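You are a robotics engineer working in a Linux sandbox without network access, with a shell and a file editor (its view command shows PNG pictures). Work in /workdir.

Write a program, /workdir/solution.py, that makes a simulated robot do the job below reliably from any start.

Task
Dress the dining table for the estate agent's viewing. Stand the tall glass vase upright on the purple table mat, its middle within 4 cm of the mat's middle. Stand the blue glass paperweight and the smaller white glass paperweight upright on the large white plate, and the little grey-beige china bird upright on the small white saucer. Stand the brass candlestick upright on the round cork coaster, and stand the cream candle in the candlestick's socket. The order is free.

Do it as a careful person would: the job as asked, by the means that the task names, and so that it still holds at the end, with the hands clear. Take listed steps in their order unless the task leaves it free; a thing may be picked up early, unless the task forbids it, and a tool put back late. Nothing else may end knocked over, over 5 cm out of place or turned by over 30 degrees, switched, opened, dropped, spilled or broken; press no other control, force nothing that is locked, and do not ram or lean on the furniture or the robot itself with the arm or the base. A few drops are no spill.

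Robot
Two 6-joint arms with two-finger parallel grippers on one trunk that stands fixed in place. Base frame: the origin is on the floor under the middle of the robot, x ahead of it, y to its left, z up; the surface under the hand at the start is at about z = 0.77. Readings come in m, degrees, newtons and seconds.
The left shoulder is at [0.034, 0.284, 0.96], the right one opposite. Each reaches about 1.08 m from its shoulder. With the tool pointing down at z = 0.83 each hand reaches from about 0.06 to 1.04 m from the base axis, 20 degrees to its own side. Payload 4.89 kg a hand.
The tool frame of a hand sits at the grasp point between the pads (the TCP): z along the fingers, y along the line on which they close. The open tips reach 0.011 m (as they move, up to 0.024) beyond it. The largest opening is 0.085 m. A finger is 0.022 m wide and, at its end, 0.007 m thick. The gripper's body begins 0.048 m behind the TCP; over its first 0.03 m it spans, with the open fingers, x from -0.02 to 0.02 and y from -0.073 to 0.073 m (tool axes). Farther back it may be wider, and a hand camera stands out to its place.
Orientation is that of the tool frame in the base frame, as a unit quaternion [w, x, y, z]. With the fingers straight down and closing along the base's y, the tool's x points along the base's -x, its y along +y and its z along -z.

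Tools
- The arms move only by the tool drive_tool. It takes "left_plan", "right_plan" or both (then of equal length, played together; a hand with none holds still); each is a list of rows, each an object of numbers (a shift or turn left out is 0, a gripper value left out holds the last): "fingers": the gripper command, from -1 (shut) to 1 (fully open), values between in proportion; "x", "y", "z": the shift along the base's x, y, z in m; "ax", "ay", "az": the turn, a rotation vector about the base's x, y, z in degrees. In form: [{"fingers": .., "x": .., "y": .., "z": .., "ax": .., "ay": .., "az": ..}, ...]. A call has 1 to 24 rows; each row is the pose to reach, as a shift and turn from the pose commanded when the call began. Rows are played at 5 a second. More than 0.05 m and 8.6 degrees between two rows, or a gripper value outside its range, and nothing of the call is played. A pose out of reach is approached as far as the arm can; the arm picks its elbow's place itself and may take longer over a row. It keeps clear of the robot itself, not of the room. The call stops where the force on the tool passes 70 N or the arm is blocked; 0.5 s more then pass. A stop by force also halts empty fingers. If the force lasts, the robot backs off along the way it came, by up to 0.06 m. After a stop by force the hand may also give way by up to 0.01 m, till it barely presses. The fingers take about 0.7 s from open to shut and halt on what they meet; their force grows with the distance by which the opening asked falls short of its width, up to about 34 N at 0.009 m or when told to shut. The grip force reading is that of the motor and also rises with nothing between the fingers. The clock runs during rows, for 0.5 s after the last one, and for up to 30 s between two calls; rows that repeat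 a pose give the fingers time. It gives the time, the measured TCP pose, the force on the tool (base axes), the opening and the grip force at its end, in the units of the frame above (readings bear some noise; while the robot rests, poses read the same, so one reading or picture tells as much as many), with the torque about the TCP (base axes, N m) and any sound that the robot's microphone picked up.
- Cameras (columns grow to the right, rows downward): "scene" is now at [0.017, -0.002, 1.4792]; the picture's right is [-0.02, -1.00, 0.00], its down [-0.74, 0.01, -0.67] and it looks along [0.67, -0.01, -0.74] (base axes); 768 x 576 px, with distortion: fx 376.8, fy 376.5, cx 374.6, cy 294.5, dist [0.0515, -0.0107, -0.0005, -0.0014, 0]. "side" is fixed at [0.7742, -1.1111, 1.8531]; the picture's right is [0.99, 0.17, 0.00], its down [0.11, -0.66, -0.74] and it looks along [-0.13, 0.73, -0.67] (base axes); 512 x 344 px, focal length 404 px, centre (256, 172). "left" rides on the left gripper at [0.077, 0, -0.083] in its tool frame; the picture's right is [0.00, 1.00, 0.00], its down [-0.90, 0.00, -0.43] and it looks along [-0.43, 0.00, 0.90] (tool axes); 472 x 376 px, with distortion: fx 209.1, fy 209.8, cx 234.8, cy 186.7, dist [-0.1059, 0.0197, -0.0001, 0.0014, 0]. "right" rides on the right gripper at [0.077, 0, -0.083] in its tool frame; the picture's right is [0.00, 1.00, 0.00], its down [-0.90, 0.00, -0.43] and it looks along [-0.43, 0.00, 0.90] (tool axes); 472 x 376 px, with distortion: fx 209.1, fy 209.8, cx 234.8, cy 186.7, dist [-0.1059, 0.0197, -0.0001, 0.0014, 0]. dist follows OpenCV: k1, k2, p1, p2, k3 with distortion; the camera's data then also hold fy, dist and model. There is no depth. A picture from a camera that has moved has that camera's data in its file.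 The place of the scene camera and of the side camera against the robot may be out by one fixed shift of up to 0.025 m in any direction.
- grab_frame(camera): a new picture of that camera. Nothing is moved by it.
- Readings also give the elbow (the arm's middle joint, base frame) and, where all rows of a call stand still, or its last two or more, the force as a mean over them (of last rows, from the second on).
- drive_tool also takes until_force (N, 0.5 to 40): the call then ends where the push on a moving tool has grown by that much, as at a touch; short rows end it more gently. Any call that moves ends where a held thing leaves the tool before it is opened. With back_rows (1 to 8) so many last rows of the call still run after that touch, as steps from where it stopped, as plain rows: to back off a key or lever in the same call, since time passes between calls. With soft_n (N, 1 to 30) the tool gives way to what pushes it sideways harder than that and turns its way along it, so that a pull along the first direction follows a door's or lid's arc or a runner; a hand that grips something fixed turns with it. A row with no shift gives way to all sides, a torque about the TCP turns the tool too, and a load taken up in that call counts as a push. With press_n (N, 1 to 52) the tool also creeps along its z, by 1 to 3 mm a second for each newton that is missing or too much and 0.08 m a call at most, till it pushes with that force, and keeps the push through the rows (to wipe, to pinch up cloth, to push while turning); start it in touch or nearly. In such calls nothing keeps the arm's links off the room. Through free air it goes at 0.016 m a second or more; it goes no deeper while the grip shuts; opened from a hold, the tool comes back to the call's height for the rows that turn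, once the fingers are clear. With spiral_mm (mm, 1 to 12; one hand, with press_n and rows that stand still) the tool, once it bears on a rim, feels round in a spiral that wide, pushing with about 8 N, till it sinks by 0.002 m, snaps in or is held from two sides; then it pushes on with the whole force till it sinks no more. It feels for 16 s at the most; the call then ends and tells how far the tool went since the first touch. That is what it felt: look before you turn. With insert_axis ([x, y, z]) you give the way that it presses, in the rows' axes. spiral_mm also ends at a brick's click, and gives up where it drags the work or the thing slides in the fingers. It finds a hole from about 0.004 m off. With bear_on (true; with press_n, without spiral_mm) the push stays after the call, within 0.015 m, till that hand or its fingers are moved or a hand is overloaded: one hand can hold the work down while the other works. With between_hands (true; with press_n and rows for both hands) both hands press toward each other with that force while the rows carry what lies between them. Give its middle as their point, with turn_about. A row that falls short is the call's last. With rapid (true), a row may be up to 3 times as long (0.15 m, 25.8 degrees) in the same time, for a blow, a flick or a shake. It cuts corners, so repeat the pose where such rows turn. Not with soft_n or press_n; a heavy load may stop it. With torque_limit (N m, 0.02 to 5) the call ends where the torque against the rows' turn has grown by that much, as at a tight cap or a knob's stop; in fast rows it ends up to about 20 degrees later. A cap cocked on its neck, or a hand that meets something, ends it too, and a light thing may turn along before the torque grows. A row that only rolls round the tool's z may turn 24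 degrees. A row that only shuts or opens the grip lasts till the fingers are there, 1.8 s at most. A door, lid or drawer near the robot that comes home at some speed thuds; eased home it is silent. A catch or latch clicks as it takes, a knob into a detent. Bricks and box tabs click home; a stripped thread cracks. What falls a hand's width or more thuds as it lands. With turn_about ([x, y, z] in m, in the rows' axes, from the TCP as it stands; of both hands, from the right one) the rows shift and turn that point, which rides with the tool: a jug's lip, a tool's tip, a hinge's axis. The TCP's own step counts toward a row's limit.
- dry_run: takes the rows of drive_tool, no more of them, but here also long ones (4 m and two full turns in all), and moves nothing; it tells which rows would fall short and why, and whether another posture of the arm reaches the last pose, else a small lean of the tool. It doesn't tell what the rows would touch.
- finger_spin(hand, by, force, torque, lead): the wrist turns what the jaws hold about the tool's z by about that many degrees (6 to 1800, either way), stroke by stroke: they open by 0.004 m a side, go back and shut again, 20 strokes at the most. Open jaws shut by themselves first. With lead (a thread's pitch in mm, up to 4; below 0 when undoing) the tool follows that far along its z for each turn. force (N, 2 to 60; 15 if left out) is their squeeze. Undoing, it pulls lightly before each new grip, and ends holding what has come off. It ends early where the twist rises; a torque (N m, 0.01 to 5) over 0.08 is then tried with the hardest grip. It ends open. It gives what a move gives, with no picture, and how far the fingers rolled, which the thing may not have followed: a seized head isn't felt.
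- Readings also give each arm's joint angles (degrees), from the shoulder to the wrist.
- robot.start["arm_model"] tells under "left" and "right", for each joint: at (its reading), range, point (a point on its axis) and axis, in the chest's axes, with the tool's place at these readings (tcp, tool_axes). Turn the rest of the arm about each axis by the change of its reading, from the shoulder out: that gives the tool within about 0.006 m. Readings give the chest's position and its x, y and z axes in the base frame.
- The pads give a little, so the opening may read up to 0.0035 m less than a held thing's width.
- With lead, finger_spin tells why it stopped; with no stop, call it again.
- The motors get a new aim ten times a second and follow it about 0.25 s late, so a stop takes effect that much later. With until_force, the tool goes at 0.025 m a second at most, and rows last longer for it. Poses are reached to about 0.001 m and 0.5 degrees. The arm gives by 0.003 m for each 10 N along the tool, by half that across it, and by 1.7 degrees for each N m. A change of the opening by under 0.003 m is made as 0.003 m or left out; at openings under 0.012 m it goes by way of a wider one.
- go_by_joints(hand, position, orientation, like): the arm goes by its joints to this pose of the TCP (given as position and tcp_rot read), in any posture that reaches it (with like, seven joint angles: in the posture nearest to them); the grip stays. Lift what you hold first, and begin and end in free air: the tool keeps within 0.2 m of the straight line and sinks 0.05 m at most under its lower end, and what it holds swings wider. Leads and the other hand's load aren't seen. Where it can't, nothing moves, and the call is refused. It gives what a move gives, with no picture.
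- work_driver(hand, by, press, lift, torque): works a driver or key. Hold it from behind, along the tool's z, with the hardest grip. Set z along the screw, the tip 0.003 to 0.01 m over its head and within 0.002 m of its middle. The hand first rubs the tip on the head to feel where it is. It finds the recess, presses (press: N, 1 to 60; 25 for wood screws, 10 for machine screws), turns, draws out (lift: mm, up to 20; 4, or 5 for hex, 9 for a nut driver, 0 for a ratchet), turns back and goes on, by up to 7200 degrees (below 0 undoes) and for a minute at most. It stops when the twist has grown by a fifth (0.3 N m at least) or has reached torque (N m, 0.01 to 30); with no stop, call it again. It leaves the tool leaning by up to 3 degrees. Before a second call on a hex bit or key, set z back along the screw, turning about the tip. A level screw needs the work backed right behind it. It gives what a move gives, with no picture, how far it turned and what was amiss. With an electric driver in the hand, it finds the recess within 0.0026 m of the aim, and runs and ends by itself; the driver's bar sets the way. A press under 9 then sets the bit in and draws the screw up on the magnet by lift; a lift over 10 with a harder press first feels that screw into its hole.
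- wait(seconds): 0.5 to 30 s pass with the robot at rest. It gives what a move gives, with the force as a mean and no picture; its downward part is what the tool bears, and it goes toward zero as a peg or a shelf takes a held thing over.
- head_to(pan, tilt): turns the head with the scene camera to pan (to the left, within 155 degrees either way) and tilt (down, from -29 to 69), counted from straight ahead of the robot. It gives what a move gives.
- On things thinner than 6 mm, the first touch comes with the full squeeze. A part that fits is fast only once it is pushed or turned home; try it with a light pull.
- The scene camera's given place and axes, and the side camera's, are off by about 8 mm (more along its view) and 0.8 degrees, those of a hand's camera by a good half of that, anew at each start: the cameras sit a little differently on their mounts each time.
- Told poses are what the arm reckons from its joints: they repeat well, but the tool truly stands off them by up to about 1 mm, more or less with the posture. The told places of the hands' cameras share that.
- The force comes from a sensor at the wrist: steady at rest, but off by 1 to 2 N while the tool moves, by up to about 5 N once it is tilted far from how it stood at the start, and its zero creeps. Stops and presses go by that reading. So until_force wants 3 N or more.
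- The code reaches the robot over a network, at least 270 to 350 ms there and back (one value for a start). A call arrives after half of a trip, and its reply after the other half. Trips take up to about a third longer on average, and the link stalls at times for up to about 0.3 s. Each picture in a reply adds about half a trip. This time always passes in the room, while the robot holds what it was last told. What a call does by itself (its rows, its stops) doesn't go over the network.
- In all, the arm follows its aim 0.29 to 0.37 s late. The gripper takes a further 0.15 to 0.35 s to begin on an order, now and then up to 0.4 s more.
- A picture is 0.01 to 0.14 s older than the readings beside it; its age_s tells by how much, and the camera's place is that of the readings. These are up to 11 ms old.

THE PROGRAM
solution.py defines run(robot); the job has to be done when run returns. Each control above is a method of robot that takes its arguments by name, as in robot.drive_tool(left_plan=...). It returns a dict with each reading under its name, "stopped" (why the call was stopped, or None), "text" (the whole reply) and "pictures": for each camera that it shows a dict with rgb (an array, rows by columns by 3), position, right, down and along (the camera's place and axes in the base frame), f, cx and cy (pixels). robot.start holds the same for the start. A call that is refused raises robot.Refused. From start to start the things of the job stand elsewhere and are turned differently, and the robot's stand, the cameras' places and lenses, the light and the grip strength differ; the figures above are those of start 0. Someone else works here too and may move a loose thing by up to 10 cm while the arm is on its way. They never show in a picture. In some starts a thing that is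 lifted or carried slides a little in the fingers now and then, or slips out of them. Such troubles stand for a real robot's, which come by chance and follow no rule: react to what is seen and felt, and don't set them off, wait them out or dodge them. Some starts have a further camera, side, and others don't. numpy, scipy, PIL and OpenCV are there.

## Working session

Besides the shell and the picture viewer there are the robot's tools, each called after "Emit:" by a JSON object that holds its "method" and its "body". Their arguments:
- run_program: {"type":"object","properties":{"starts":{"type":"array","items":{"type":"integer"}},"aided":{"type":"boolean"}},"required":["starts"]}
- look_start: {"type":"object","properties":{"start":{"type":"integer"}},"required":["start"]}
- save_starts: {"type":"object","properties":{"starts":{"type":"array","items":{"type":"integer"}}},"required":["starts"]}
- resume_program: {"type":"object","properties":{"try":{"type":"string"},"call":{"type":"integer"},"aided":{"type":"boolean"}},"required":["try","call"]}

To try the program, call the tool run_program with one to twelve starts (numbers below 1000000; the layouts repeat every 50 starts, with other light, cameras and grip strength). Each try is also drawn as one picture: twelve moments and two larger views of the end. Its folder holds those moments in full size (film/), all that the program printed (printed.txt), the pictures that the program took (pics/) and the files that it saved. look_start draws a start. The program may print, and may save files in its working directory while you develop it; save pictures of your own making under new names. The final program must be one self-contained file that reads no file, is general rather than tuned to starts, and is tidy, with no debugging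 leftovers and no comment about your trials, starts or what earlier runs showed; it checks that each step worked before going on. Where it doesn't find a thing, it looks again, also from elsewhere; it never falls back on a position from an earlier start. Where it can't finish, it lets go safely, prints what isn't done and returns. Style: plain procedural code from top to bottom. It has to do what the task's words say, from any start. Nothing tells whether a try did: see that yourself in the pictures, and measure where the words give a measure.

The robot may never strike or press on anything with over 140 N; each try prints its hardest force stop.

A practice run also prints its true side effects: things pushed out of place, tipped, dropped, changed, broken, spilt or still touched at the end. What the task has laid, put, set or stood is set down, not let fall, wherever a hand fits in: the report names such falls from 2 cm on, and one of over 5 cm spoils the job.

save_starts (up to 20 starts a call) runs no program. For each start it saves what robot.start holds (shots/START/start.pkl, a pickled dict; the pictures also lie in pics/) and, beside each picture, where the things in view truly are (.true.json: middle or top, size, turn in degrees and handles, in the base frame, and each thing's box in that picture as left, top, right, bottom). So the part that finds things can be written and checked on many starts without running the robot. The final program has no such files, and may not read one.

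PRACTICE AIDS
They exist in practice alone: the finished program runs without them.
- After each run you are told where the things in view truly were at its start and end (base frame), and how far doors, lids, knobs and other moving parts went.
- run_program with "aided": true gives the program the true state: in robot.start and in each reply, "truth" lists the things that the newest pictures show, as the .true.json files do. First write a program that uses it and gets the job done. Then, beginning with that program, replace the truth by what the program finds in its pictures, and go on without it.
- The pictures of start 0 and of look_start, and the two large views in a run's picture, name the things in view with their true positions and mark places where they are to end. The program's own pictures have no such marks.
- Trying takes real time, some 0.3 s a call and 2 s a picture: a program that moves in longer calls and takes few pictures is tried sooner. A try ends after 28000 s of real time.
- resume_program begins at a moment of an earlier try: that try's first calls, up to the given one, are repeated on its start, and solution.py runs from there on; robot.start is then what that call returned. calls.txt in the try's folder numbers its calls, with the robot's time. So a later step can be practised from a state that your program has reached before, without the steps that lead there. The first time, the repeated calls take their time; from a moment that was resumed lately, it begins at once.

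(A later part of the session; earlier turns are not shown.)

Emit:
{"method": "run_program", "body": {"starts": [102,112,113,114,115,116,117,118,119,120,121,122], "aided": true}}

```text
start 102: the program ran to its end; ended at 357 s after 213 calls; force stops 0; side effects: none; picture: runs/023_start102/film.png
truly, at the start (base frame, m): tall glass vase middle [0.759, -0.075, 0.939], turned -97.0 degrees; table mat middle [0.99, -0.04, 0.773], turned -90.0 degrees; glass paperweight middle [0.626, -0.392, 0.805], turned -143.0 degrees; dinner plate middle [0.892, -0.414, 0.782], turned -176.0 degrees; glass paperweight middle [0.597, -0.175, 0.793], turned 2.0 degrees; china bird middle [0.757, -0.207, 0.796], turned 172.0 degrees; saucer middle [0.922, 0.272, 0.78], turned -155.0 degrees; brass candlestick middle [0.68, 0.339, 0.84], turned 1.0 degrees; coaster middle [0.674, 0.119, 0.773], turned -149.0 degrees; dinner candle middle [0.623, 0.26, 0.78], turned -90.0 degrees; left candlestick's socket top [0.68, 0.339, 0.882], turned 1.0 degrees
truly, at the end (base frame, m): tall glass vase middle [0.995, -0.038, 0.945], turned -95.0 degrees; table mat middle [0.99, -0.04, 0.773], turned -90.0 degrees; glass paperweight middle [0.932, -0.413, 0.812], turned -144.0 degrees; dinner plate middle [0.892, -0.414, 0.782], turned -176.0 degrees; glass paperweight middle [0.844, -0.416, 0.799], turned 2.0 degrees; china bird middle [0.934, 0.273, 0.802], turned -177.0 degrees; saucer middle [0.922, 0.272, 0.78], turned -155.0 degrees; brass candlestick middle [0.675, 0.119, 0.845], turned 1.0 degrees; coaster middle [0.674, 0.119, 0.773], turned -149.0 degrees; dinner candle middle [0.675, 0.118, 0.988], turned 61.0 degrees; left candlestick's socket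 top [0.675, 0.119, 0.887], turned 1.0 degrees
poke 1.2 poke 0.1 poke -0.4 poke 0.5 poke 21.2 real 841 robot 356.6

start 112: the program ran to its end; ended at 310 s after 189 calls; force stops 0; side effects: none; picture: runs/023_start112/film.png
truly, at the start (base frame, m): tall glass vase middle [0.75, 0.01, 0.939], turned -90.0 degrees; table mat middle [0.94, 0.01, 0.773], turned -90.0 degrees; glass paperweight middle [0.616, -0.218, 0.805], turned -12.0 degrees; dinner plate middle [0.815, -0.461, 0.782], turned 86.0 degrees; glass paperweight middle [0.564, -0.433, 0.793], turned 120.0 degrees; china bird middle [0.622, -0.039, 0.796], turned -74.0 degrees; saucer middle [0.92, 0.26, 0.78], turned -90.0 degrees; brass candlestick middle [0.749, 0.306, 0.84], turned -152.0 degrees; coaster middle [0.603, 0.114, 0.773], turned 175.0 degrees; dinner candle middle [0.573, 0.31, 0.78], turned -90.0 degrees; left candlestick's socket top [0.749, 0.306, 0.882], turned -152.0 degrees
truly, at the end (base frame, m): tall glass vase middle [0.931, 0.011, 0.945], turned -87.0 degrees; table mat middle [0.94, 0.01, 0.773], turned -90.0 degrees; glass paperweight middle [0.858, -0.463, 0.812], turned -13.0 degrees; dinner plate middle [0.815, -0.461, 0.782], turned 86.0 degrees; glass paperweight middle [0.771, -0.461, 0.799], turned 130.0 degrees; china bird middle [0.912, 0.263, 0.802], turned -19.0 degrees; saucer middle [0.92, 0.26, 0.78], turned -90.0 degrees; brass candlestick middle [0.601, 0.116, 0.845], turned -152.0 degrees; coaster middle [0.603, 0.114, 0.773], turned 175.0 degrees; dinner candle middle [0.6, 0.116, 0.988], turned 40.0 degrees; left candlestick's socket top [0.601, 0.116, 0.887], turned -152.0 degrees; salt shaker middle [0.65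, 0.5, 0.814], turned -90.0 degrees
poke 22.9 real 771 robot 309.9

start 113: the program ran to its end; ended at 350 s after 213 calls; force stops 0; side effects: none; picture: runs/023_start113/film.png
truly, at the start (base frame, m): tall glass vase middle [0.773, 0.045, 0.939], turned 34.0 degrees; table mat middle [0.99, 0.06, 0.773], turned -90.0 degrees; glass paperweight middle [0.624, -0.515, 0.805], turned -74.0 degrees; dinner plate middle [0.88, -0.24, 0.782], turned -90.0 degrees; glass paperweight middle [0.615, -0.191, 0.793], turned -131.0 degrees; china bird middle [0.584, 0.012, 0.796], turned 91.0 degrees; saucer middle [0.876, 0.457, 0.78], turned -167.0 degrees; brass candlestick middle [0.82, 0.228, 0.84], turned 93.0 degrees; coaster middle [0.668, 0.275, 0.773], turned -10.0 degrees; dinner candle middle [0.623, 0.36, 0.78], turned -90.0 degrees; left candlestick's socket top [0.82, 0.228, 0.882], turned 93.0 degrees
truly, at the end (base frame, m): tall glass vase middle [0.984, 0.058, 0.945], turned 35.0 degrees; table mat middle [0.99, 0.06, 0.773], turned -90.0 degrees; glass paperweight middle [0.918, -0.23, 0.812], turned -72.0 degrees; dinner plate middle [0.88, -0.24, 0.782], turned -90.0 degrees; glass paperweight middle [0.834, -0.255, 0.799], turned -121.0 degrees; china bird middle [0.885, 0.453, 0.802], turned 161.0 degrees; saucer middle [0.876, 0.457, 0.78], turned -167.0 degrees; brass candlestick middle [0.671, 0.276, 0.845], turned 93.0 degrees; coaster middle [0.669, 0.275, 0.773], turned -10.0 degrees; dinner candle middle [0.67, 0.276, 0.988], turned 41.0 degrees; left candlestick's socket top [0.671, 0.276, 0.887], turned 93.0 degrees
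poke 22.7 real 895 robot 350.2

start 114: the program ran to its end; ended at 310 s after 184 calls; force stops 0; side effects: none; picture: runs/023_start114/film.png
truly, at the start (base frame, m): tall glass vase middle [0.64, -0.081, 0.939], turned 77.0 degrees; table mat middle [0.89, 0.01, 0.773], turned -90.0 degrees; glass paperweight middle [0.503, -0.554, 0.805], turned -60.0 degrees; dinner plate middle [0.758, -0.32, 0.782], turned -177.0 degrees; glass paperweight middle [0.5, -0.357, 0.793], turned 86.0 degrees; china bird middle [0.496, -0.177, 0.796], turned 142.0 degrees; saucer middle [0.831, 0.36, 0.78], turned 74.0 degrees; brass candlestick middle [0.693, 0.165, 0.84], turned 64.0 degrees; coaster middle [0.548, 0.214, 0.773], turned -140.0 degrees; dinner candle middle [0.523, 0.31, 0.78], turned -90.0 degrees; left candlestick's socket top [0.693, 0.165, 0.882], turned 64.0 degrees; salt shaker middle [0.6, 0.5, 0.814], turned -90.0 degrees
truly, at the end (base frame, m): tall glass vase middle [0.892, 0.016, 0.945], turned 77.0 degrees; table mat middle [0.89, 0.01, 0.773], turned -90.0 degrees; glass paperweight middle [0.799, -0.312, 0.812], turned -60.0 degrees; dinner plate middle [0.758, -0.32, 0.782], turned -177.0 degrees; glass paperweight middle [0.713, -0.329, 0.799], turned 86.0 degrees; china bird middle [0.841, 0.356, 0.802], turned 161.0 degrees; saucer middle [0.831, 0.36, 0.78], turned 74.0 degrees; brass candlestick middle [0.551, 0.218, 0.845], turned 64.0 degrees; coaster middle [0.548, 0.214, 0.773], turned -140.0 degrees; dinner candle middle [0.552, 0.218, 0.988], turned 62.0 degrees; left candlestick's socket top [0.551, 0.218, 0.887], turned 64.0 degrees; salt shaker middle [0.6, 0.5, 0.814], turned -90.0 degrees
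poke 22.2 real 766 robot 310.1

start 115: the program ran to its end; ended at 348 s after 219 calls; force stops 0; side effects: none; picture: runs/023_start115/film.png
truly, at the start (base frame, m): tall glass vase middle [0.718, 0.031, 0.939], turned 96.0 degrees; table mat middle [0.94, 0.06, 0.773], turned -90.0 degrees; glass paperweight middle [0.629, -0.475, 0.805], turned 3.0 degrees; dinner plate middle [0.83, -0.24, 0.782], turned -90.0 degrees; glass paperweight middle [0.629, -0.168, 0.793], turned 105.0 degrees; china bird middle [0.541, -0.122, 0.796], turned 101.0 degrees; saucer middle [0.865, 0.392, 0.78], turned -173.0 degrees; brass candlestick middle [0.674, 0.227, 0.84], turned -39.0 degrees; coaster middle [0.553, 0.035, 0.773], turned -50.0 degrees; dinner candle middle [0.573, 0.36, 0.78], turned -90.0 degrees; left candlestick's socket top [0.674, 0.227, 0.882], turned -39.0 degrees
truly, at the end (base frame, m): tall glass vase middle [0.936, 0.062, 0.945], turned 96.0 degrees; table mat middle [0.94, 0.06, 0.773], turned -90.0 degrees; glass paperweight middle [0.868, -0.23, 0.812], turned 6.0 degrees; dinner plate middle [0.83, -0.24, 0.782], turned -90.0 degrees; glass paperweight middle [0.783, -0.254, 0.799], turned 125.0 degrees; china bird middle [0.871, 0.39, 0.802], turned 161.0 degrees; saucer middle [0.865, 0.392, 0.78], turned -173.0 degrees; brass candlestick middle [0.549, 0.041, 0.845], turned -44.0 degrees; coaster middle [0.553, 0.035, 0.773], turned -50.0 degrees; dinner candle middle [0.549, 0.042, 0.988], turned 41.0 degrees; left candlestick's socket top [0.549, 0.041, 0.887], turned -44.0 degrees; salt shaker middle [0.65, 0.55, 0.814], turned -90.0 degrees
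replan blue STOP 226.5 do_job:stick stopped in row 6 (left hand): the held thing left the tool; the comman
Trouble: the stick has slipped out of the fingers
poke -1.0 poke 22.5 real 862 robot 348.3

start 116: the program ran to its end; ended at 361 s after 213 calls; force stops 0; side effects: none; picture: runs/023_start116/film.png
truly, at the start (base frame, m): tall glass vase middle [0.78, -0.079, 0.939], turned -76.0 degrees; table mat middle [0.99, -0.04, 0.773], turned -90.0 degrees; glass paperweight middle [0.644, -0.495, 0.805], turned -22.0 degrees; dinner plate middle [0.88, -0.34, 0.782], turned -90.0 degrees; glass paperweight middle [0.599, -0.284, 0.793], turned 132.0 degrees; china bird middle [0.594, -0.053, 0.796], turned 25.0 degrees; saucer middle [0.97, 0.21, 0.78], turned -90.0 degrees; brass candlestick middle [0.792, 0.345, 0.84], turned -79.0 degrees; coaster middle [0.772, 0.088, 0.773], turned 62.0 degrees; dinner candle middle [0.623, 0.26, 0.78], turned -90.0 degrees; left candlestick's socket top [0.792, 0.345, 0.882], turned -79.0 degrees
truly, at the end (base frame, m): tall glass vase middle [0.995, -0.042, 0.945], turned -79.0 degrees; table mat middle [0.99, -0.04, 0.773], turned -90.0 degrees; glass paperweight middle [0.918, -0.336, 0.812], turned -22.0 degrees; dinner plate middle [0.88, -0.34, 0.782], turned -90.0 degrees; glass paperweight middle [0.831, -0.347, 0.799], turned 142.0 degrees; china bird middle [0.962, 0.209, 0.802], turned 2.0 degrees; saucer middle [0.97, 0.21, 0.78], turned -90.0 degrees; brass candlestick middle [0.772, 0.088, 0.845], turned -80.0 degrees; coaster middle [0.772, 0.088, 0.773], turned 62.0 degrees; dinner candle middle [0.771, 0.089, 0.989], turned 53.0 degrees; left candlestick's socket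 top [0.772, 0.088, 0.887], turned -80.0 degrees
poke -1.3 poke 21.9 real 866 robot 360.5

start 117: the program ran to its end; ended at 308 s after 187 calls; force stops 0; side effects: none; picture: runs/023_start117/film.png
truly, at the start (base frame, m): tall glass vase middle [0.747, -0.004, 0.939], turned 4.0 degrees; table mat middle [0.94, 0.01, 0.773], turned -90.0 degrees; glass paperweight middle [0.552, -0.3, 0.805], turned -122.0 degrees; dinner plate middle [0.834, -0.32, 0.782], turned 98.0 degrees; glass paperweight middle [0.543, -0.169, 0.793], turned -19.0 degrees; china bird middle [0.632, -0.068, 0.796], turned -107.0 degrees; saucer middle [0.895, 0.34, 0.78], turned 5.0 degrees; brass candlestick middle [0.754, 0.141, 0.84], turned -9.0 degrees; coaster middle [0.595, 0.128, 0.773], turned -64.0 degrees; dinner candle middle [0.573, 0.31, 0.78], turned -90.0 degrees; left candlestick's socket top [0.754, 0.141, 0.882], turned -9.0 degrees; salt shaker middle [0.65, 0.5, 0.814], turned -90.0 degrees
truly, at the end (base frame, m): tall glass vase middle [0.936, 0.008, 0.945], turned 3.0 degrees; table mat middle [0.94, 0.01, 0.773], turned -90.0 degrees; glass paperweight middle [0.871, -0.315, 0.812], turned -109.0 degrees; dinner plate middle [0.834, -0.32, 0.782], turned 98.0 degrees; glass paperweight middle [0.785, -0.333, 0.799], turned -18.0 degrees; china bird middle [0.9, 0.347, 0.802], turned -131.0 degrees; saucer middle [0.895, 0.34, 0.78], turned 5.0 degrees; brass candlestick middle [0.595, 0.133, 0.845], turned -9.0 degrees; coaster middle [0.595, 0.128, 0.773], turned -64.0 degrees; dinner candle middle [0.596, 0.132, 0.988], turned 41.0 degrees; left candlestick's socket top [0.595, 0.133, 0.887], turned -9.0 degrees;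 salt shaker middle [0.65, 0.5, 0.814], turned -90.0 degrees
poke 22.0 real 742 robot 308.2

start 118: the program ran to its end; ended at 335 s after 204 calls; force stops 0; side effects: none; picture: runs/023_start118/film.png
truly, at the start (base frame, m): tall glass vase middle [0.775, -0.048, 0.939], turned 149.0 degrees; table mat middle [0.99, 0.01, 0.773], turned -90.0 degrees; glass paperweight middle [0.663, -0.519, 0.805], turned 164.0 degrees; dinner plate middle [0.878, -0.456, 0.782], turned -175.0 degrees; glass paperweight middle [0.628, -0.177, 0.793], turned -79.0 degrees; china bird middle [0.601, 0.03, 0.796], turned 164.0 degrees; saucer middle [0.95, 0.41, 0.78], turned 13.0 degrees; brass candlestick middle [0.769, 0.208, 0.84], turned 29.0 degrees; coaster middle [0.621, 0.204, 0.773], turned -12.0 degrees; dinner candle middle [0.623, 0.31, 0.78], turned -90.0 degrees; left candlestick's socket top [0.769, 0.208, 0.882], turned 29.0 degrees
truly, at the end (base frame, m): tall glass vase middle [0.989, 0.009, 0.945], turned 151.0 degrees; table mat middle [0.99, 0.01, 0.773], turned -90.0 degrees; glass paperweight middle [0.916, -0.457, 0.812], turned 164.0 degrees; dinner plate middle [0.878, -0.456, 0.782], turned -175.0 degrees; glass paperweight middle [0.83, -0.456, 0.799], turned -80.0 degrees; china bird middle [0.96, 0.411, 0.802], turned -178.0 degrees; saucer middle [0.95, 0.41, 0.78], turned 13.0 degrees; brass candlestick middle [0.623, 0.205, 0.845], turned 32.0 degrees; coaster middle [0.621, 0.204, 0.773], turned -12.0 degrees; dinner candle middle [0.623, 0.204, 0.988], turned 31.0 degrees; left candlestick's socket top [0.623, 0.205, 0.887], turned 32.0 degrees
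replan blue poke -2.3 poke 21.8 real 836 robot 334.4

start 119: the program ran to its end; ended at 317 s after 188 calls; force stops 0; side effects: none; picture: runs/023_start119/film.png
truly, at the start (base frame, m): tall glass vase middle [0.791, -0.005, 0.939], turned 0.0 degrees; table mat middle [0.99, 0.01, 0.773], turned -90.0 degrees; glass paperweight middle [0.702, -0.495, 0.805], turned -83.0 degrees; dinner plate middle [0.88, -0.29, 0.782], turned -90.0 degrees; glass paperweight middle [0.594, -0.222, 0.793], turned 172.0 degrees; china bird middle [0.636, -0.033, 0.796], turned 33.0 degrees; saucer middle [0.907, 0.405, 0.78], turned 84.0 degrees; brass candlestick middle [0.787, 0.153, 0.84], turned 18.0 degrees; coaster middle [0.614, 0.109, 0.773], turned 126.0 degrees; dinner candle middle [0.623, 0.31, 0.78], turned -90.0 degrees; left candlestick's socket top [0.787, 0.153, 0.882], turned 18.0 degrees; salt shaker middle [0.7, 0.5, 0.814], turned -90.0 degrees
truly, at the end (base frame, m): tall glass vase middle [0.986, 0.013, 0.945], turned 0.0 degrees; table mat middle [0.99, 0.01, 0.773], turned -90.0 degrees; glass paperweight middle [0.918, -0.282, 0.812], turned -83.0 degrees; dinner plate middle [0.88, -0.29, 0.782], turned -90.0 degrees; glass paperweight middle [0.833, -0.301, 0.799], turned 172.0 degrees; china bird middle [0.898, 0.402, 0.802], turned 20.0 degrees; saucer middle [0.907, 0.405, 0.78], turned 84.0 degrees; brass candlestick middle [0.616, 0.113, 0.845], turned 18.0 degrees; coaster middle [0.615, 0.109, 0.773], turned 126.0 degrees; dinner candle middle [0.615, 0.113, 0.988], turned 41.0 degrees; left candlestick's socket top [0.616, 0.113, 0.887], turned 18.0 degrees
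poke 21.7 real 746 robot 316.8

start 120: the program ran to its end; ended at 356 s after 209 calls; force stops 0; side effects: none; picture: runs/023_start120/film.png
truly, at the start (base frame, m): tall glass vase middle [0.748, -0.045, 0.939], turned 171.0 degrees; table mat middle [0.94, 0.01, 0.773], turned -90.0 degrees; glass paperweight middle [0.625, -0.48, 0.805], turned 110.0 degrees; dinner plate middle [0.828, -0.371, 0.782], turned -177.0 degrees; glass paperweight middle [0.592, -0.186, 0.793], turned -118.0 degrees; china bird middle [0.602, -0.02, 0.796], turned 98.0 degrees; saucer middle [0.808, 0.391, 0.78], turned 116.0 degrees; brass candlestick middle [0.753, 0.14, 0.84], turned 17.0 degrees; coaster middle [0.591, 0.11, 0.773], turned -68.0 degrees; dinner candle middle [0.573, 0.31, 0.78], turned -90.0 degrees; left candlestick's socket top [0.753, 0.14, 0.882], turned 17.0 degrees
truly, at the end (base frame, m): tall glass vase middle [0.944, 0.01, 0.945], turned 171.0 degrees; table mat middle [0.94, 0.01, 0.773], turned -90.0 degrees; glass paperweight middle [0.867, -0.368, 0.812], turned 111.0 degrees; dinner plate middle [0.828, -0.371, 0.782], turned -177.0 degrees; glass paperweight middle [0.78, -0.376, 0.799], turned -120.0 degrees; china bird middle [0.816, 0.387, 0.802], turned 158.0 degrees; saucer middle [0.808, 0.391, 0.78], turned 116.0 degrees; brass candlestick middle [0.592, 0.11, 0.845], turned 18.0 degrees; coaster middle [0.591, 0.11, 0.773], turned -68.0 degrees; dinner candle middle [0.594, 0.108, 0.988], turned 41.0 degrees; left candlestick's socket top [0.592, 0.11, 0.887], turned 18.0 degrees; salt shaker middle [0.65, 0.5, 0.814], turned -90.0 degrees
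STOP 141.9 do_job:white stopped in row 5 (right hand): the held thing left the tool; the comma
Trouble: the white has slipped out of the fingers
poke 21.2 real 819 robot 355.8

start 121: the program ran to its end; ended at 403 s after 244 calls; force stops 0; side effects: none; picture: runs/023_start121/film.png
truly, at the start (base frame, m): tall glass vase middle [0.75, 0.01, 0.939], turned -90.0 degrees; table mat middle [0.94, 0.01, 0.773], turned -90.0 degrees; glass paperweight middle [0.675, -0.547, 0.805], turned -74.0 degrees; dinner plate middle [0.845, -0.296, 0.782], turned -89.0 degrees; glass paperweight middle [0.598, -0.207, 0.793], turned -52.0 degrees; china bird middle [0.611, -0.008, 0.796], turned -69.0 degrees; saucer middle [0.92, 0.26, 0.78], turned -90.0 degrees; brass candlestick middle [0.759, 0.395, 0.84], turned 62.0 degrees; coaster middle [0.597, 0.114, 0.773], turned -100.0 degrees; dinner candle middle [0.573, 0.31, 0.78], turned -90.0 degrees; left candlestick's socket top [0.759, 0.395, 0.882], turned 62.0 degrees; salt shaker middle [0.65, 0.5, 0.814], turned -90.0 degrees
truly, at the end (base frame, m): tall glass vase middle [0.935, 0.012, 0.945], turned -90.0 degrees; table mat middle [0.94, 0.01, 0.773], turned -90.0 degrees; glass paperweight middle [0.884, -0.288, 0.812], turned -73.0 degrees; dinner plate middle [0.845, -0.296, 0.782], turned -89.0 degrees; glass paperweight middle [0.799, -0.307, 0.799], turned -52.0 degrees; china bird middle [0.912, 0.263, 0.802], turned -21.0 degrees; saucer middle [0.92, 0.26, 0.78], turned -90.0 degrees; brass candlestick middle [0.596, 0.116, 0.845], turned 42.0 degrees; coaster middle [0.597, 0.114, 0.773], turned -100.0 degrees; dinner candle middle [0.595, 0.117, 0.988],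 turned 40.0 degrees; left candlestick's socket top [0.596, 0.116, 0.887], turned 42.0 degrees; salt shaker middle [0.65, 0.5, 0.814], turned -90.0 degrees
poke 1.7 poke -0.4 poke 0.2 poke -0.2 poke -0.0 poke 0.1 poke -0.3 poke 0.2 poke -0.2 poke 21.8 real 979 robot 402.5

start 122: the program ran to its end; ended at 337 s after 201 calls; force stops 0; side effects: none; picture: runs/023_start122/film.png
truly, at the start (base frame, m): tall glass vase middle [0.686, 0.053, 0.939], turned -28.0 degrees; table mat middle [0.89, 0.06, 0.773], turned -90.0 degrees; glass paperweight middle [0.7, -0.448, 0.805], turned 105.0 degrees; dinner plate middle [0.78, -0.24, 0.782], turned -90.0 degrees; glass paperweight middle [0.593, -0.32, 0.793], turned -10.0 degrees; china bird middle [0.544, -0.055, 0.796], turned 31.0 degrees; saucer middle [0.874, 0.36, 0.78], turned 92.0 degrees; brass candlestick middle [0.713, 0.368, 0.84], turned 115.0 degrees; coaster middle [0.555, 0.222, 0.773], turned -135.0 degrees; dinner candle middle [0.523, 0.36, 0.78], turned -90.0 degrees; left candlestick's socket top [0.713, 0.368, 0.882], turned 115.0 degrees; salt shaker middle [0.6, 0.55, 0.814], turned -90.0 degrees
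truly, at the end (base frame, m): tall glass vase middle [0.884, 0.061, 0.945], turned -28.0 degrees; table mat middle [0.89, 0.06, 0.773], turned -90.0 degrees; glass paperweight middle [0.822, -0.226, 0.812], turned 108.0 degrees; dinner plate middle [0.78, -0.24, 0.782], turned -90.0 degrees; glass paperweight middle [0.742, -0.255, 0.799], turned -10.0 degrees; china bird middle [0.866, 0.358, 0.802], turned 20.0 degrees; saucer middle [0.874, 0.36, 0.78], turned 92.0 degrees; brass candlestick middle [0.559, 0.223, 0.845], turned 115.0 degrees; coaster middle [0.556, 0.222, 0.773], turned -135.0 degrees; dinner candle middle [0.559, 0.224, 0.988], turned 40.0 degrees; left candlestick's socket top [0.559, 0.223, 0.887], turned 115.0 degrees; salt shaker middle [0.6, 0.55, 0.814], turned -90.0 degrees
poke 21.9 real 826 robot 337.1
```

```bash
cd /workdir && ls && cat build.sh && wc -l src/*.py final.py solution.py && ls runs | tail -30
```

```text
__pycache__
build.sh
data.py
dv.py
e1.py
final.py
fit.py
hold.pkl
insp.pkl
lib.py
lst.py
mont.py
o0.txt
o1.txt
pics
plot.py
pm.py
r17.py
r4.py
r8.py
res.pkl
res0.pkl
res1.pkl
runs
shots
solution.py
src
src_v1
start0
stats.pkl
stats.py
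t1.py
t10.py
t11.py
t12.py
t13.py
t14.py
t15.py
t16.py
t17.py
t18.py
t19.py
t2.py
t20.py
t21.py
t3.py
t30.py
t31.py
t32.py
t33.py
t34.py
t35.py
t36.py
t37.py
t38.py
t39.py
t4.py
t5.py
t6.py
t7.py
t8.py
t9.py
truth.pkl
v1.py
v2.py
v3.py
viz
#!/bin/bash
cd /workdir/src; cat a_head.py b_arm.py c_vision.py d_find.py e_job.py > ../final.py
if [ "$1" = final ]; then cp ../final.py ../solution.py; else cat ../final.py z_dev.py > ../solution.py; fi
python3 -m py_compile ../solution.py && wc -l ../final.py
    76 src/a_head.py
   281 src/b_arm.py
   296 src/c_vision.py
   236 src/d_find.py
   596 src/e_job.py
    52 src/exp.py
    21 src/kin.py
   180 src/t_job.py
    44 src/t_truth.py
    71 src/z_dev.py
    21 src/z_scramble.py
    12 src/z_slide.py
  1485 final.py
  1556 solution.py
  4927 total
020_start106
020_start107
020_start108
020_start109
020_start110
020_start111
021_start102
021_start105
021_start107
021_start108
022_start100
022_start101
022_start102
022_start103
022_start104
022_start105
022_start106
022_start107
023_start102
023_start112
023_start113
023_start114
023_start115
023_start116
023_start117
023_start118
023_start119
023_start120
023_start121
023_start122
```

```bash
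cd /workdir && cat src/a_head.py src/b_arm.py
```

```text
"""Dress the dining table: vase, paperweights, bird, candlestick and candle."""
from itertools import product

import cv2
import numpy as np
from scipy import ndimage
from scipy.optimize import least_squares
from scipy.spatial.transform import Rotation

TABLE = 0.77
SEAT = 0.776              # top of the mat and the coaster, floor of the plate and the saucer
UP = np.array([0.0, 0.0, 1.0])
SIDE = {"left": 1, "right": -1}
FULL_OPENING = 0.085
CAMERA_IN_HAND = np.array([0.077, 0.0, -0.083])

VASE_RADIUS, VASE_HEIGHT = 0.061, 0.338
STICK_HEIGHT, CUP_RADIUS, SOCKET_RADIUS = 0.139, 0.014, 0.011
CANDLE_LENGTH, CANDLE_RADIUS = 0.194, 0.0105
INSERTED = 0.015          # a candle that has sunk this far is in the socket
LONGEST_SLIDE = 0.033     # a thing that slides down farther than this is out of the fingers
SIGHT_GAP = 0.025         # with its foot this far above the socket, the candle leaves the socket in sight

# What things are stood on, with the radius within which they stand at the height SEAT.
SUPPORTS = {"mat": 0.13, "plate": 0.09, "saucer": 0.05, "coaster": 0.05}

# The room that a standing thing takes, as upright cylinders: (radius, height).
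BULK = {
    "vase": [(VASE_RADIUS, VASE_HEIGHT)],
    "blue": [(0.038, 0.055), (0.028, 0.071)],
    "white": [(0.03, 0.046)],
    "bird": [(0.032, 0.053), (0.05, 0.04)],
    "stick": [(0.045, 0.014), (0.028, 0.025), (0.02, STICK_HEIGHT)],
    "salt": [(0.02, 0.088)],
    "candle": [(CANDLE_RADIUS, CANDLE_LENGTH)],
}
# The raised rims of the china: (inner radius, outer radius, height).
RIMS = {"plate": (0.085, 0.137, 0.025), "saucer": (0.05, 0.076, 0.02)}

state = {}                # the robot, its newest readings, where the things are, what is held


class Trouble(Exception):
    """A step did not work and has to be taken up again from a fresh look."""


# ---------------------------------------------------------------- geometry

def unit(v):
    return v / np.linalg.norm(v, axis=-1, keepdims=True)


def turn(axis, degrees):
    return Rotation.from_rotvec(np.asarray(axis, float) * degrees, degrees=True).as_matrix()


def heading(degrees):
    return np.array([np.cos(np.radians(degrees)), np.sin(np.radians(degrees)), 0.0])


def bearing(v):
    return np.degrees(np.arctan2(v[1], v[0]))


def aim(yaw=0.0, tilt=0.0):
    """Tool axes with the fingers swung up from straight down by tilt, toward the heading yaw."""
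    return turn(UP, yaw) @ turn([0, 1, 0], -tilt) @ np.diag([-1.0, 1.0, -1.0])


def flat(v):
    return float(np.hypot(v[0], v[1]))


def at_height(p, z):
    return np.array([p[0], p[1], z])


# ---------------------------------------------------------------- arm model and clearance

def opposite(hand):
    return "left" if hand == "right" else "right"


def arm_base(hand):
    return np.array([0.06, 0.42 * SIDE[hand], 0.96])


def tip_reach(width):
    """How far the fingertips stand beyond the TCP at this opening."""
    return np.sqrt(0.0575 ** 2 - (width / 2 - 0.0055) ** 2) - 0.033


def posture(hand, places, rots):
    """Elbow-up solution for tool poses: slack to the joint limits (degrees), roll joint, link points."""
    side, base = SIDE[hand], arm_base(hand)
    upper, fore, offset = 0.425, 0.392, 0.134
    along = rots[:, :, 2]
    wrist3 = places - 0.242 * along
    rho = np.hypot(*(wrist3 - base)[:, :2].T)
    pan = np.arctan2(*(wrist3 - base)[:, 1::-1].T) + side * np.arcsin(np.minimum(1, offset / rho))
    out = np.stack([np.cos(pan), np.sin(pan), 0 * pan], 1)
    across = np.cross(UP, out)
    link = unit(np.cross(along, across) + 1e-9)
    wrist2 = wrist3 - 0.1 * link
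    u, v = np.sum((wrist2 - base) * out, 1), wrist2[:, 2] - base[2]
    span = np.hypot(u, v)
    bend = np.arccos(np.clip((span ** 2 - upper ** 2 - fore ** 2) / (2 * upper * fore), -1, 1))
    lean = np.arctan2(u, v) - np.arctan2(fore * np.sin(bend), upper + fore * np.cos(bend))
    pitch = np.degrees(np.arctan2(link[:, 2], np.sum(link * out, 1)) + lean + bend)
    swing = np.degrees(np.arccos(np.clip(np.sum(along * across, 1), -1, 1)))
    roll = np.degrees(np.arctan2(-np.sum(rots[:, :, 1] * link, 1), -np.sum(rots[:, :, 0] * link, 1)))
    slack = np.min([(0.808 - span) * 400, (rho - 0.2) * 400, 150 - np.degrees(bend), 250 - pitch, pitch - 30,
                    65 - np.abs(swing - 90), 172 - np.abs(roll)], 0)
    wrist1 = wrist2 + 0.127 * side * across
    elbow = base + upper * (np.sin(lean)[:, None] * out + np.cos(lean)[:, None] * UP)
    return slack, roll, (wrist3, wrist2, wrist1, elbow)


def body(hand, places, rots, width, load=()):
    """Spheres that cover the hand (the fingers' four first), its load and the arm: slack, roll, centres and radii."""
    slack, roll, (wrist3, wrist2, wrist1, elbow) = posture(hand, places, rots)
    tip = tip_reach(width)
    finger = ((width / 2 + 0.001, tip - 0.008, 0.011), (width / 2 + 0.012, tip - 0.034, 0.017),
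              (0.044 + 0.15 * width, -0.055, 0.02))
    tool = [(0, side * y, z, r) for y, z, r in finger for side in (1, -1)]
    tool += [(0, 0, -0.072, 0.028), (0.077, 0, -0.088, 0.025), (0.05, 0, -0.11, 0.025)]
    tool += [(0, 0, -z, 0.045) for z in (0.11, 0.15, 0.19, 0.23, 0.265)]
    tool = np.array(tool + list(load))
    centres = [places[:, None] + np.einsum("nij,mj->nmi", rots, tool[:, :3])]
    for a, b, shares in ((wrist3, wrist2, (0.5, 1.0)), (wrist2, wrist1, (0.35, 0.7, 1.1)),
                         (wrist1, elbow, np.linspace(0.12, 1, 8))):
        centres.append(a[:, None] + np.array(shares)[:, None] * (b - a)[:, None])
    centres = np.concatenate(centres, 1)
    radii = np.r_[tool[:, 3], np.full(centres.shape[1] - len(tool), 0.052)]
    return slack, roll, centres, radii


def lean_of(thing):
    return np.degrees(np.arccos(np.clip(thing["rot"][2, 2], -1, 1)))


def lying(thing):
    return lean_of(thing) > 45


def cylinders(skip=()):
    """The things on the table as rows of x, y, radius and top height."""
    rows = [(9.0, 9.0, 0.0, TABLE)]
    for name, thing in state["things"].items():
        foot = thing["foot"]
        if name in RIMS:
            inner, outer, height = RIMS[name]
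            rows += [(*(foot + (inner + outer) / 2 * heading(a))[:2], (outer - inner) / 2, TABLE + height)
                     for a in range(0, 360, 15)]
        elif name in BULK and name not in skip and lying(thing):
            for radius, length in BULK[name]:
                spots = foot + np.arange(0, length + 0.005, 0.012)[:, None] * thing["rot"][:, 2]
                rows += [(x, y, radius, z + radius) for x, y, z in spots]
        elif name in BULK and name not in skip:
            rows += [(*foot[:2], radius, foot[2] + height) for radius, height in BULK[name]]
    return np.array(rows)


def gap_to_things(centres, radii, skip=()):
    """The least distance between each row of spheres and the things on the table."""
    things = cylinders(skip)
    aside = np.linalg.norm(centres[:, :, None, :2] - things[:, :2], axis=3) - things[:, 2]
    above = centres[:, :, None, 2] - things[:, 3]
    gap = np.where((aside > 0) & (above > 0), np.hypot(aside, above), np.maximum(aside, above))
    return (gap.min(2) - radii).min(1)


def clearance(hand, places, rots, width, load=(), skip=()):
    """Slack to the joint limits, the roll joint and the free distance (m) at each of the tool poses."""
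    slack, roll, centres, radii = body(hand, places, rots, width, load)
    other = opposite(hand)
    p, rot = pose(other)
    _, _, theirs, their_radii = body(other, p[None], rot[None], opening(other), load_of(other))
    to_arm = np.linalg.norm(centres[:, :, None] - theirs[0], axis=3) - radii[:, None] - their_radii
    to_table = centres[:, 4:, 2] - TABLE - radii[4:]
    return slack, roll, np.min([gap_to_things(centres, radii, skip), to_table.min(1), to_arm.min((1, 2))], 0)


# ---------------------------------------------------------------- moving

def command(name, **arguments):
    reply = getattr(state["robot"], name)(**arguments)
    state["now"].update(reply)
    return reply


def pose(hand):
    w, x, y, z = state["now"][hand + "_tcp_rot"]
    return np.array(state["now"][hand + "_position"], float), Rotation.from_quat([x, y, z, w]).as_matrix()


def opening(hand):
    return state["now"][hand + "_gripper_width"]


def force(hand):
    return np.array(state["now"][hand + "_contact_force"], float)


def load_of(hand):
    """Spheres that cover what the hand holds, in the tool's axes."""
    held = state["held"].get(hand)
    return np.c_[held["foot"] + held["cover"][:, :3] @ held["rot"].T, held["cover"][:, 3]] if held else ()


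def held_thing(hand):
    """Where the thing in this hand is now."""
    (p, rot), held = pose(hand), state["held"][hand]
    return {"foot": p + rot @ held["foot"], "rot": rot @ held["rot"]}


def fingers(width):
    return float(np.clip(2 * width / FULL_OPENING - 1, -1, 1))


def turning(hand, start, goal, shares):
    """Tool axes at these shares of the way between two poses, and the whole angle; the wrist rolls the way it can."""
    (p, rot), (q, rot_to) = start, goal
    swing = Rotation.align_vectors([rot_to[:, 2]], [rot[:, 2]])[0]
    twist = bearing((swing.as_matrix() @ rot).T @ rot_to[:, 0])
    roll, roll_to = posture(hand, np.array([p, q]), np.array([rot, rot_to]))[1]
    if abs(twist) > 45:
        twist += 360 * round((roll - roll_to - twist) / 360)
    swing = swing.as_rotvec(degrees=True)
    rots = [turn(swing, share) @ rot @ turn(UP, share * twist) for share in shares]
    return rots, np.hypot(np.linalg.norm(swing), twist)


def sample(hand, stops, step, step_degrees, count=None):
    """Tool poses along straight legs through the stops, the first stop left out."""
    places, rots = [], []
    for start, goal in zip(stops, stops[1:]):
        size = max(np.linalg.norm(goal[0] - start[0]) / step, turning(hand, start, goal, ())[1] / step_degrees)
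        shares = np.linspace(0, 1, 1 + (count or int(np.ceil(size - 0.02))))[1:]
        places += [start[0] + share * (goal[0] - start[0]) for share in shares]
        rots += turning(hand, start, goal, shares)[0]
    if not places:
        places, rots = [stops[-1][0]], [stops[-1][1]]
    return np.array(places), np.array(rots)


def play(tracks, width=None, **options):
    """Drive one or both hands through equally long tracks of poses; returns why it stopped, or None."""
    origin = {hand: pose(hand) for hand in tracks}
    length = len(next(iter(tracks.values()))[0])
    per_call = int(np.ceil(length / np.ceil(length / 24)))
    for first in range(0, length, per_call):
        plans = {}
        for hand, (places, rots) in tracks.items():
            p, rot = origin[hand]
            rows = []
            for q, rot_to in zip(places[first:first + per_call], rots[first:first + per_call]):
                swing = Rotation.from_matrix(rot_to @ rot.T).as_rotvec(degrees=True)
                rows.append(dict(zip(("x", "y", "z", "ax", "ay", "az"), map(float, np.r_[q - p, swing]))))
                origin[hand] = q, rot_to
            if width is not None:
                rows[0]["fingers"] = fingers(width)
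            plans[hand + "_plan"] = rows
        stopped = command("drive_tool", **plans, **options)["stopped"]
        if stopped:
            return stopped
    return None


def go(hand, place, rot=None, step=0.03, width=None, **options):
    """Move in a straight line to a pose."""
    start = pose(hand)
    goal = (np.asarray(place, float), start[1] if rot is None else rot)
    return play({hand: sample(hand, [start, goal], step, 7)}, width, **options)


def go_both(goals, step=0.04, width=None, **options):
    legs = {hand: [pose(hand), goal] for hand, goal in goals.items()}
    count = max(len(sample(hand, leg, step, 7)[0]) for hand, leg in legs.items())
    return play({hand: sample(hand, leg, step, 7, count) for hand, leg in legs.items()}, width, **options)


def shift(hands, by, step, **options):
    """Move one or both hands by the same vector, which leaves their hold on each other as it is."""
    return go_both({hand: (pose(hand)[0] + by, pose(hand)[1]) for hand in hands}, step, **options)


def set_jaws(hands, width):
    command("drive_tool", **{hand + "_plan": [{"fingers": fingers(width)}] for hand in hands})


def routes(hand, start, goal):
    """Ways from one tool pose to another, the short and low ones first."""
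    (p, rot), (q, rot_to) = start, goal
    base = arm_base(hand)
    yield [start, goal]
    (half,), _ = turning(hand, start, goal, [0.5])
    across = np.cross(UP, unit(at_height(q - p, 0) + 1e-9))
    for rise in (0.0, 0.02, 0.04, 0.07, 0.11, 0.16, 0.24, 0.34):
        z = max(p[2], q[2]) + rise
        if hand in state["held"] and rise < 0.03:
            for aside in (0.04, -0.04, 0.08, -0.08, 0.12, -0.12, 0.17, -0.17):
                for first, last in ((0.3, 0.7), (0.0, 0.7), (0.3, 1.0), (0.0, 1.0)):
                    a, b = (at_height(p + share * (q - p), z) + aside * across for share in (first, last))
                    if min(a[0], b[0]) > min(p[0], q[0], state["edge"] + 0.07) - 0.001:
                        yield [start, (at_height(p, z), rot), (a, rot), (b, rot_to), (at_height(q, z), rot_to), goal]
        for draw_in in (0.0, 0.12):
            a, b = (at_height(e, z) - draw_in * unit(at_height(e - base, 0)) for e in (p, q))
            yield [start, (a, rot), (b, rot_to), goal]
            for share in (0.85, 0.65):
                via = at_height(base + share * ((p + q) / 2 - base), z)
                yield [start, (a, rot), (via, half), (b, rot_to), goal]
            via = np.array([0.55, 0.36 * SIDE[hand], z])
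            yield [start, (a, rot), (via, aim(0, 20)), (b, rot_to), goal]


def clear_way(hand, goal, width, margin):
    """The stops of a way to a pose on which the hand, with what it holds, keeps clear of everything."""
    start = pose(hand)
    ends = np.array([start[0], goal[0]]), np.array([start[1], goal[1]])
    end_slack, _, end_free = clearance(hand, *ends, width, load_of(hand))
    best, best_excess = None, -np.inf
    for stops in routes(hand, start, goal):
        places, rots = sample(hand, stops, 0.015, 5)
        slack, roll, free = clearance(hand, places, rots, width, load_of(hand))
        if slack.min() < min(0, end_slack.min() - 0.5) or np.abs(np.diff(roll)).max(initial=0) > 60:
            continue
        from_ends = np.linalg.norm(places[:, None] - ends[0], axis=2)
        wanted = np.minimum(margin, (end_free - 0.003 + 0.3 * from_ends).min(1))
        excess = (free - wanted).min()
        if excess > best_excess:
            best, best_excess = stops, excess
        if excess >= 0:
            break
    if best_excess < -0.6 * margin:
        raise Trouble(f"no clear way for the {hand} hand")
    return best


def check_arrival(hand, place, stopped):
    if stopped or np.linalg.norm(pose(hand)[0] - place) > 0.015:
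        raise Trouble(f"the {hand} hand was held up: {stopped}")


def travel(hand, place, rot, width=None, margin=0.03):
    stops = clear_way(hand, (place, rot), max(opening(hand), width or 0), margin)
    check_arrival(hand, place, play({hand: sample(hand, stops, 0.04, 7)}, width))


def park_pose(hand):
    return np.array([0.42, 0.52 * SIDE[hand], 1.18]), aim(0, 10)


def park(hand):
    if np.linalg.norm(pose(hand)[0] - park_pose(hand)[0]) > 0.02:
        travel(hand, *park_pose(hand), margin=0.04)
```

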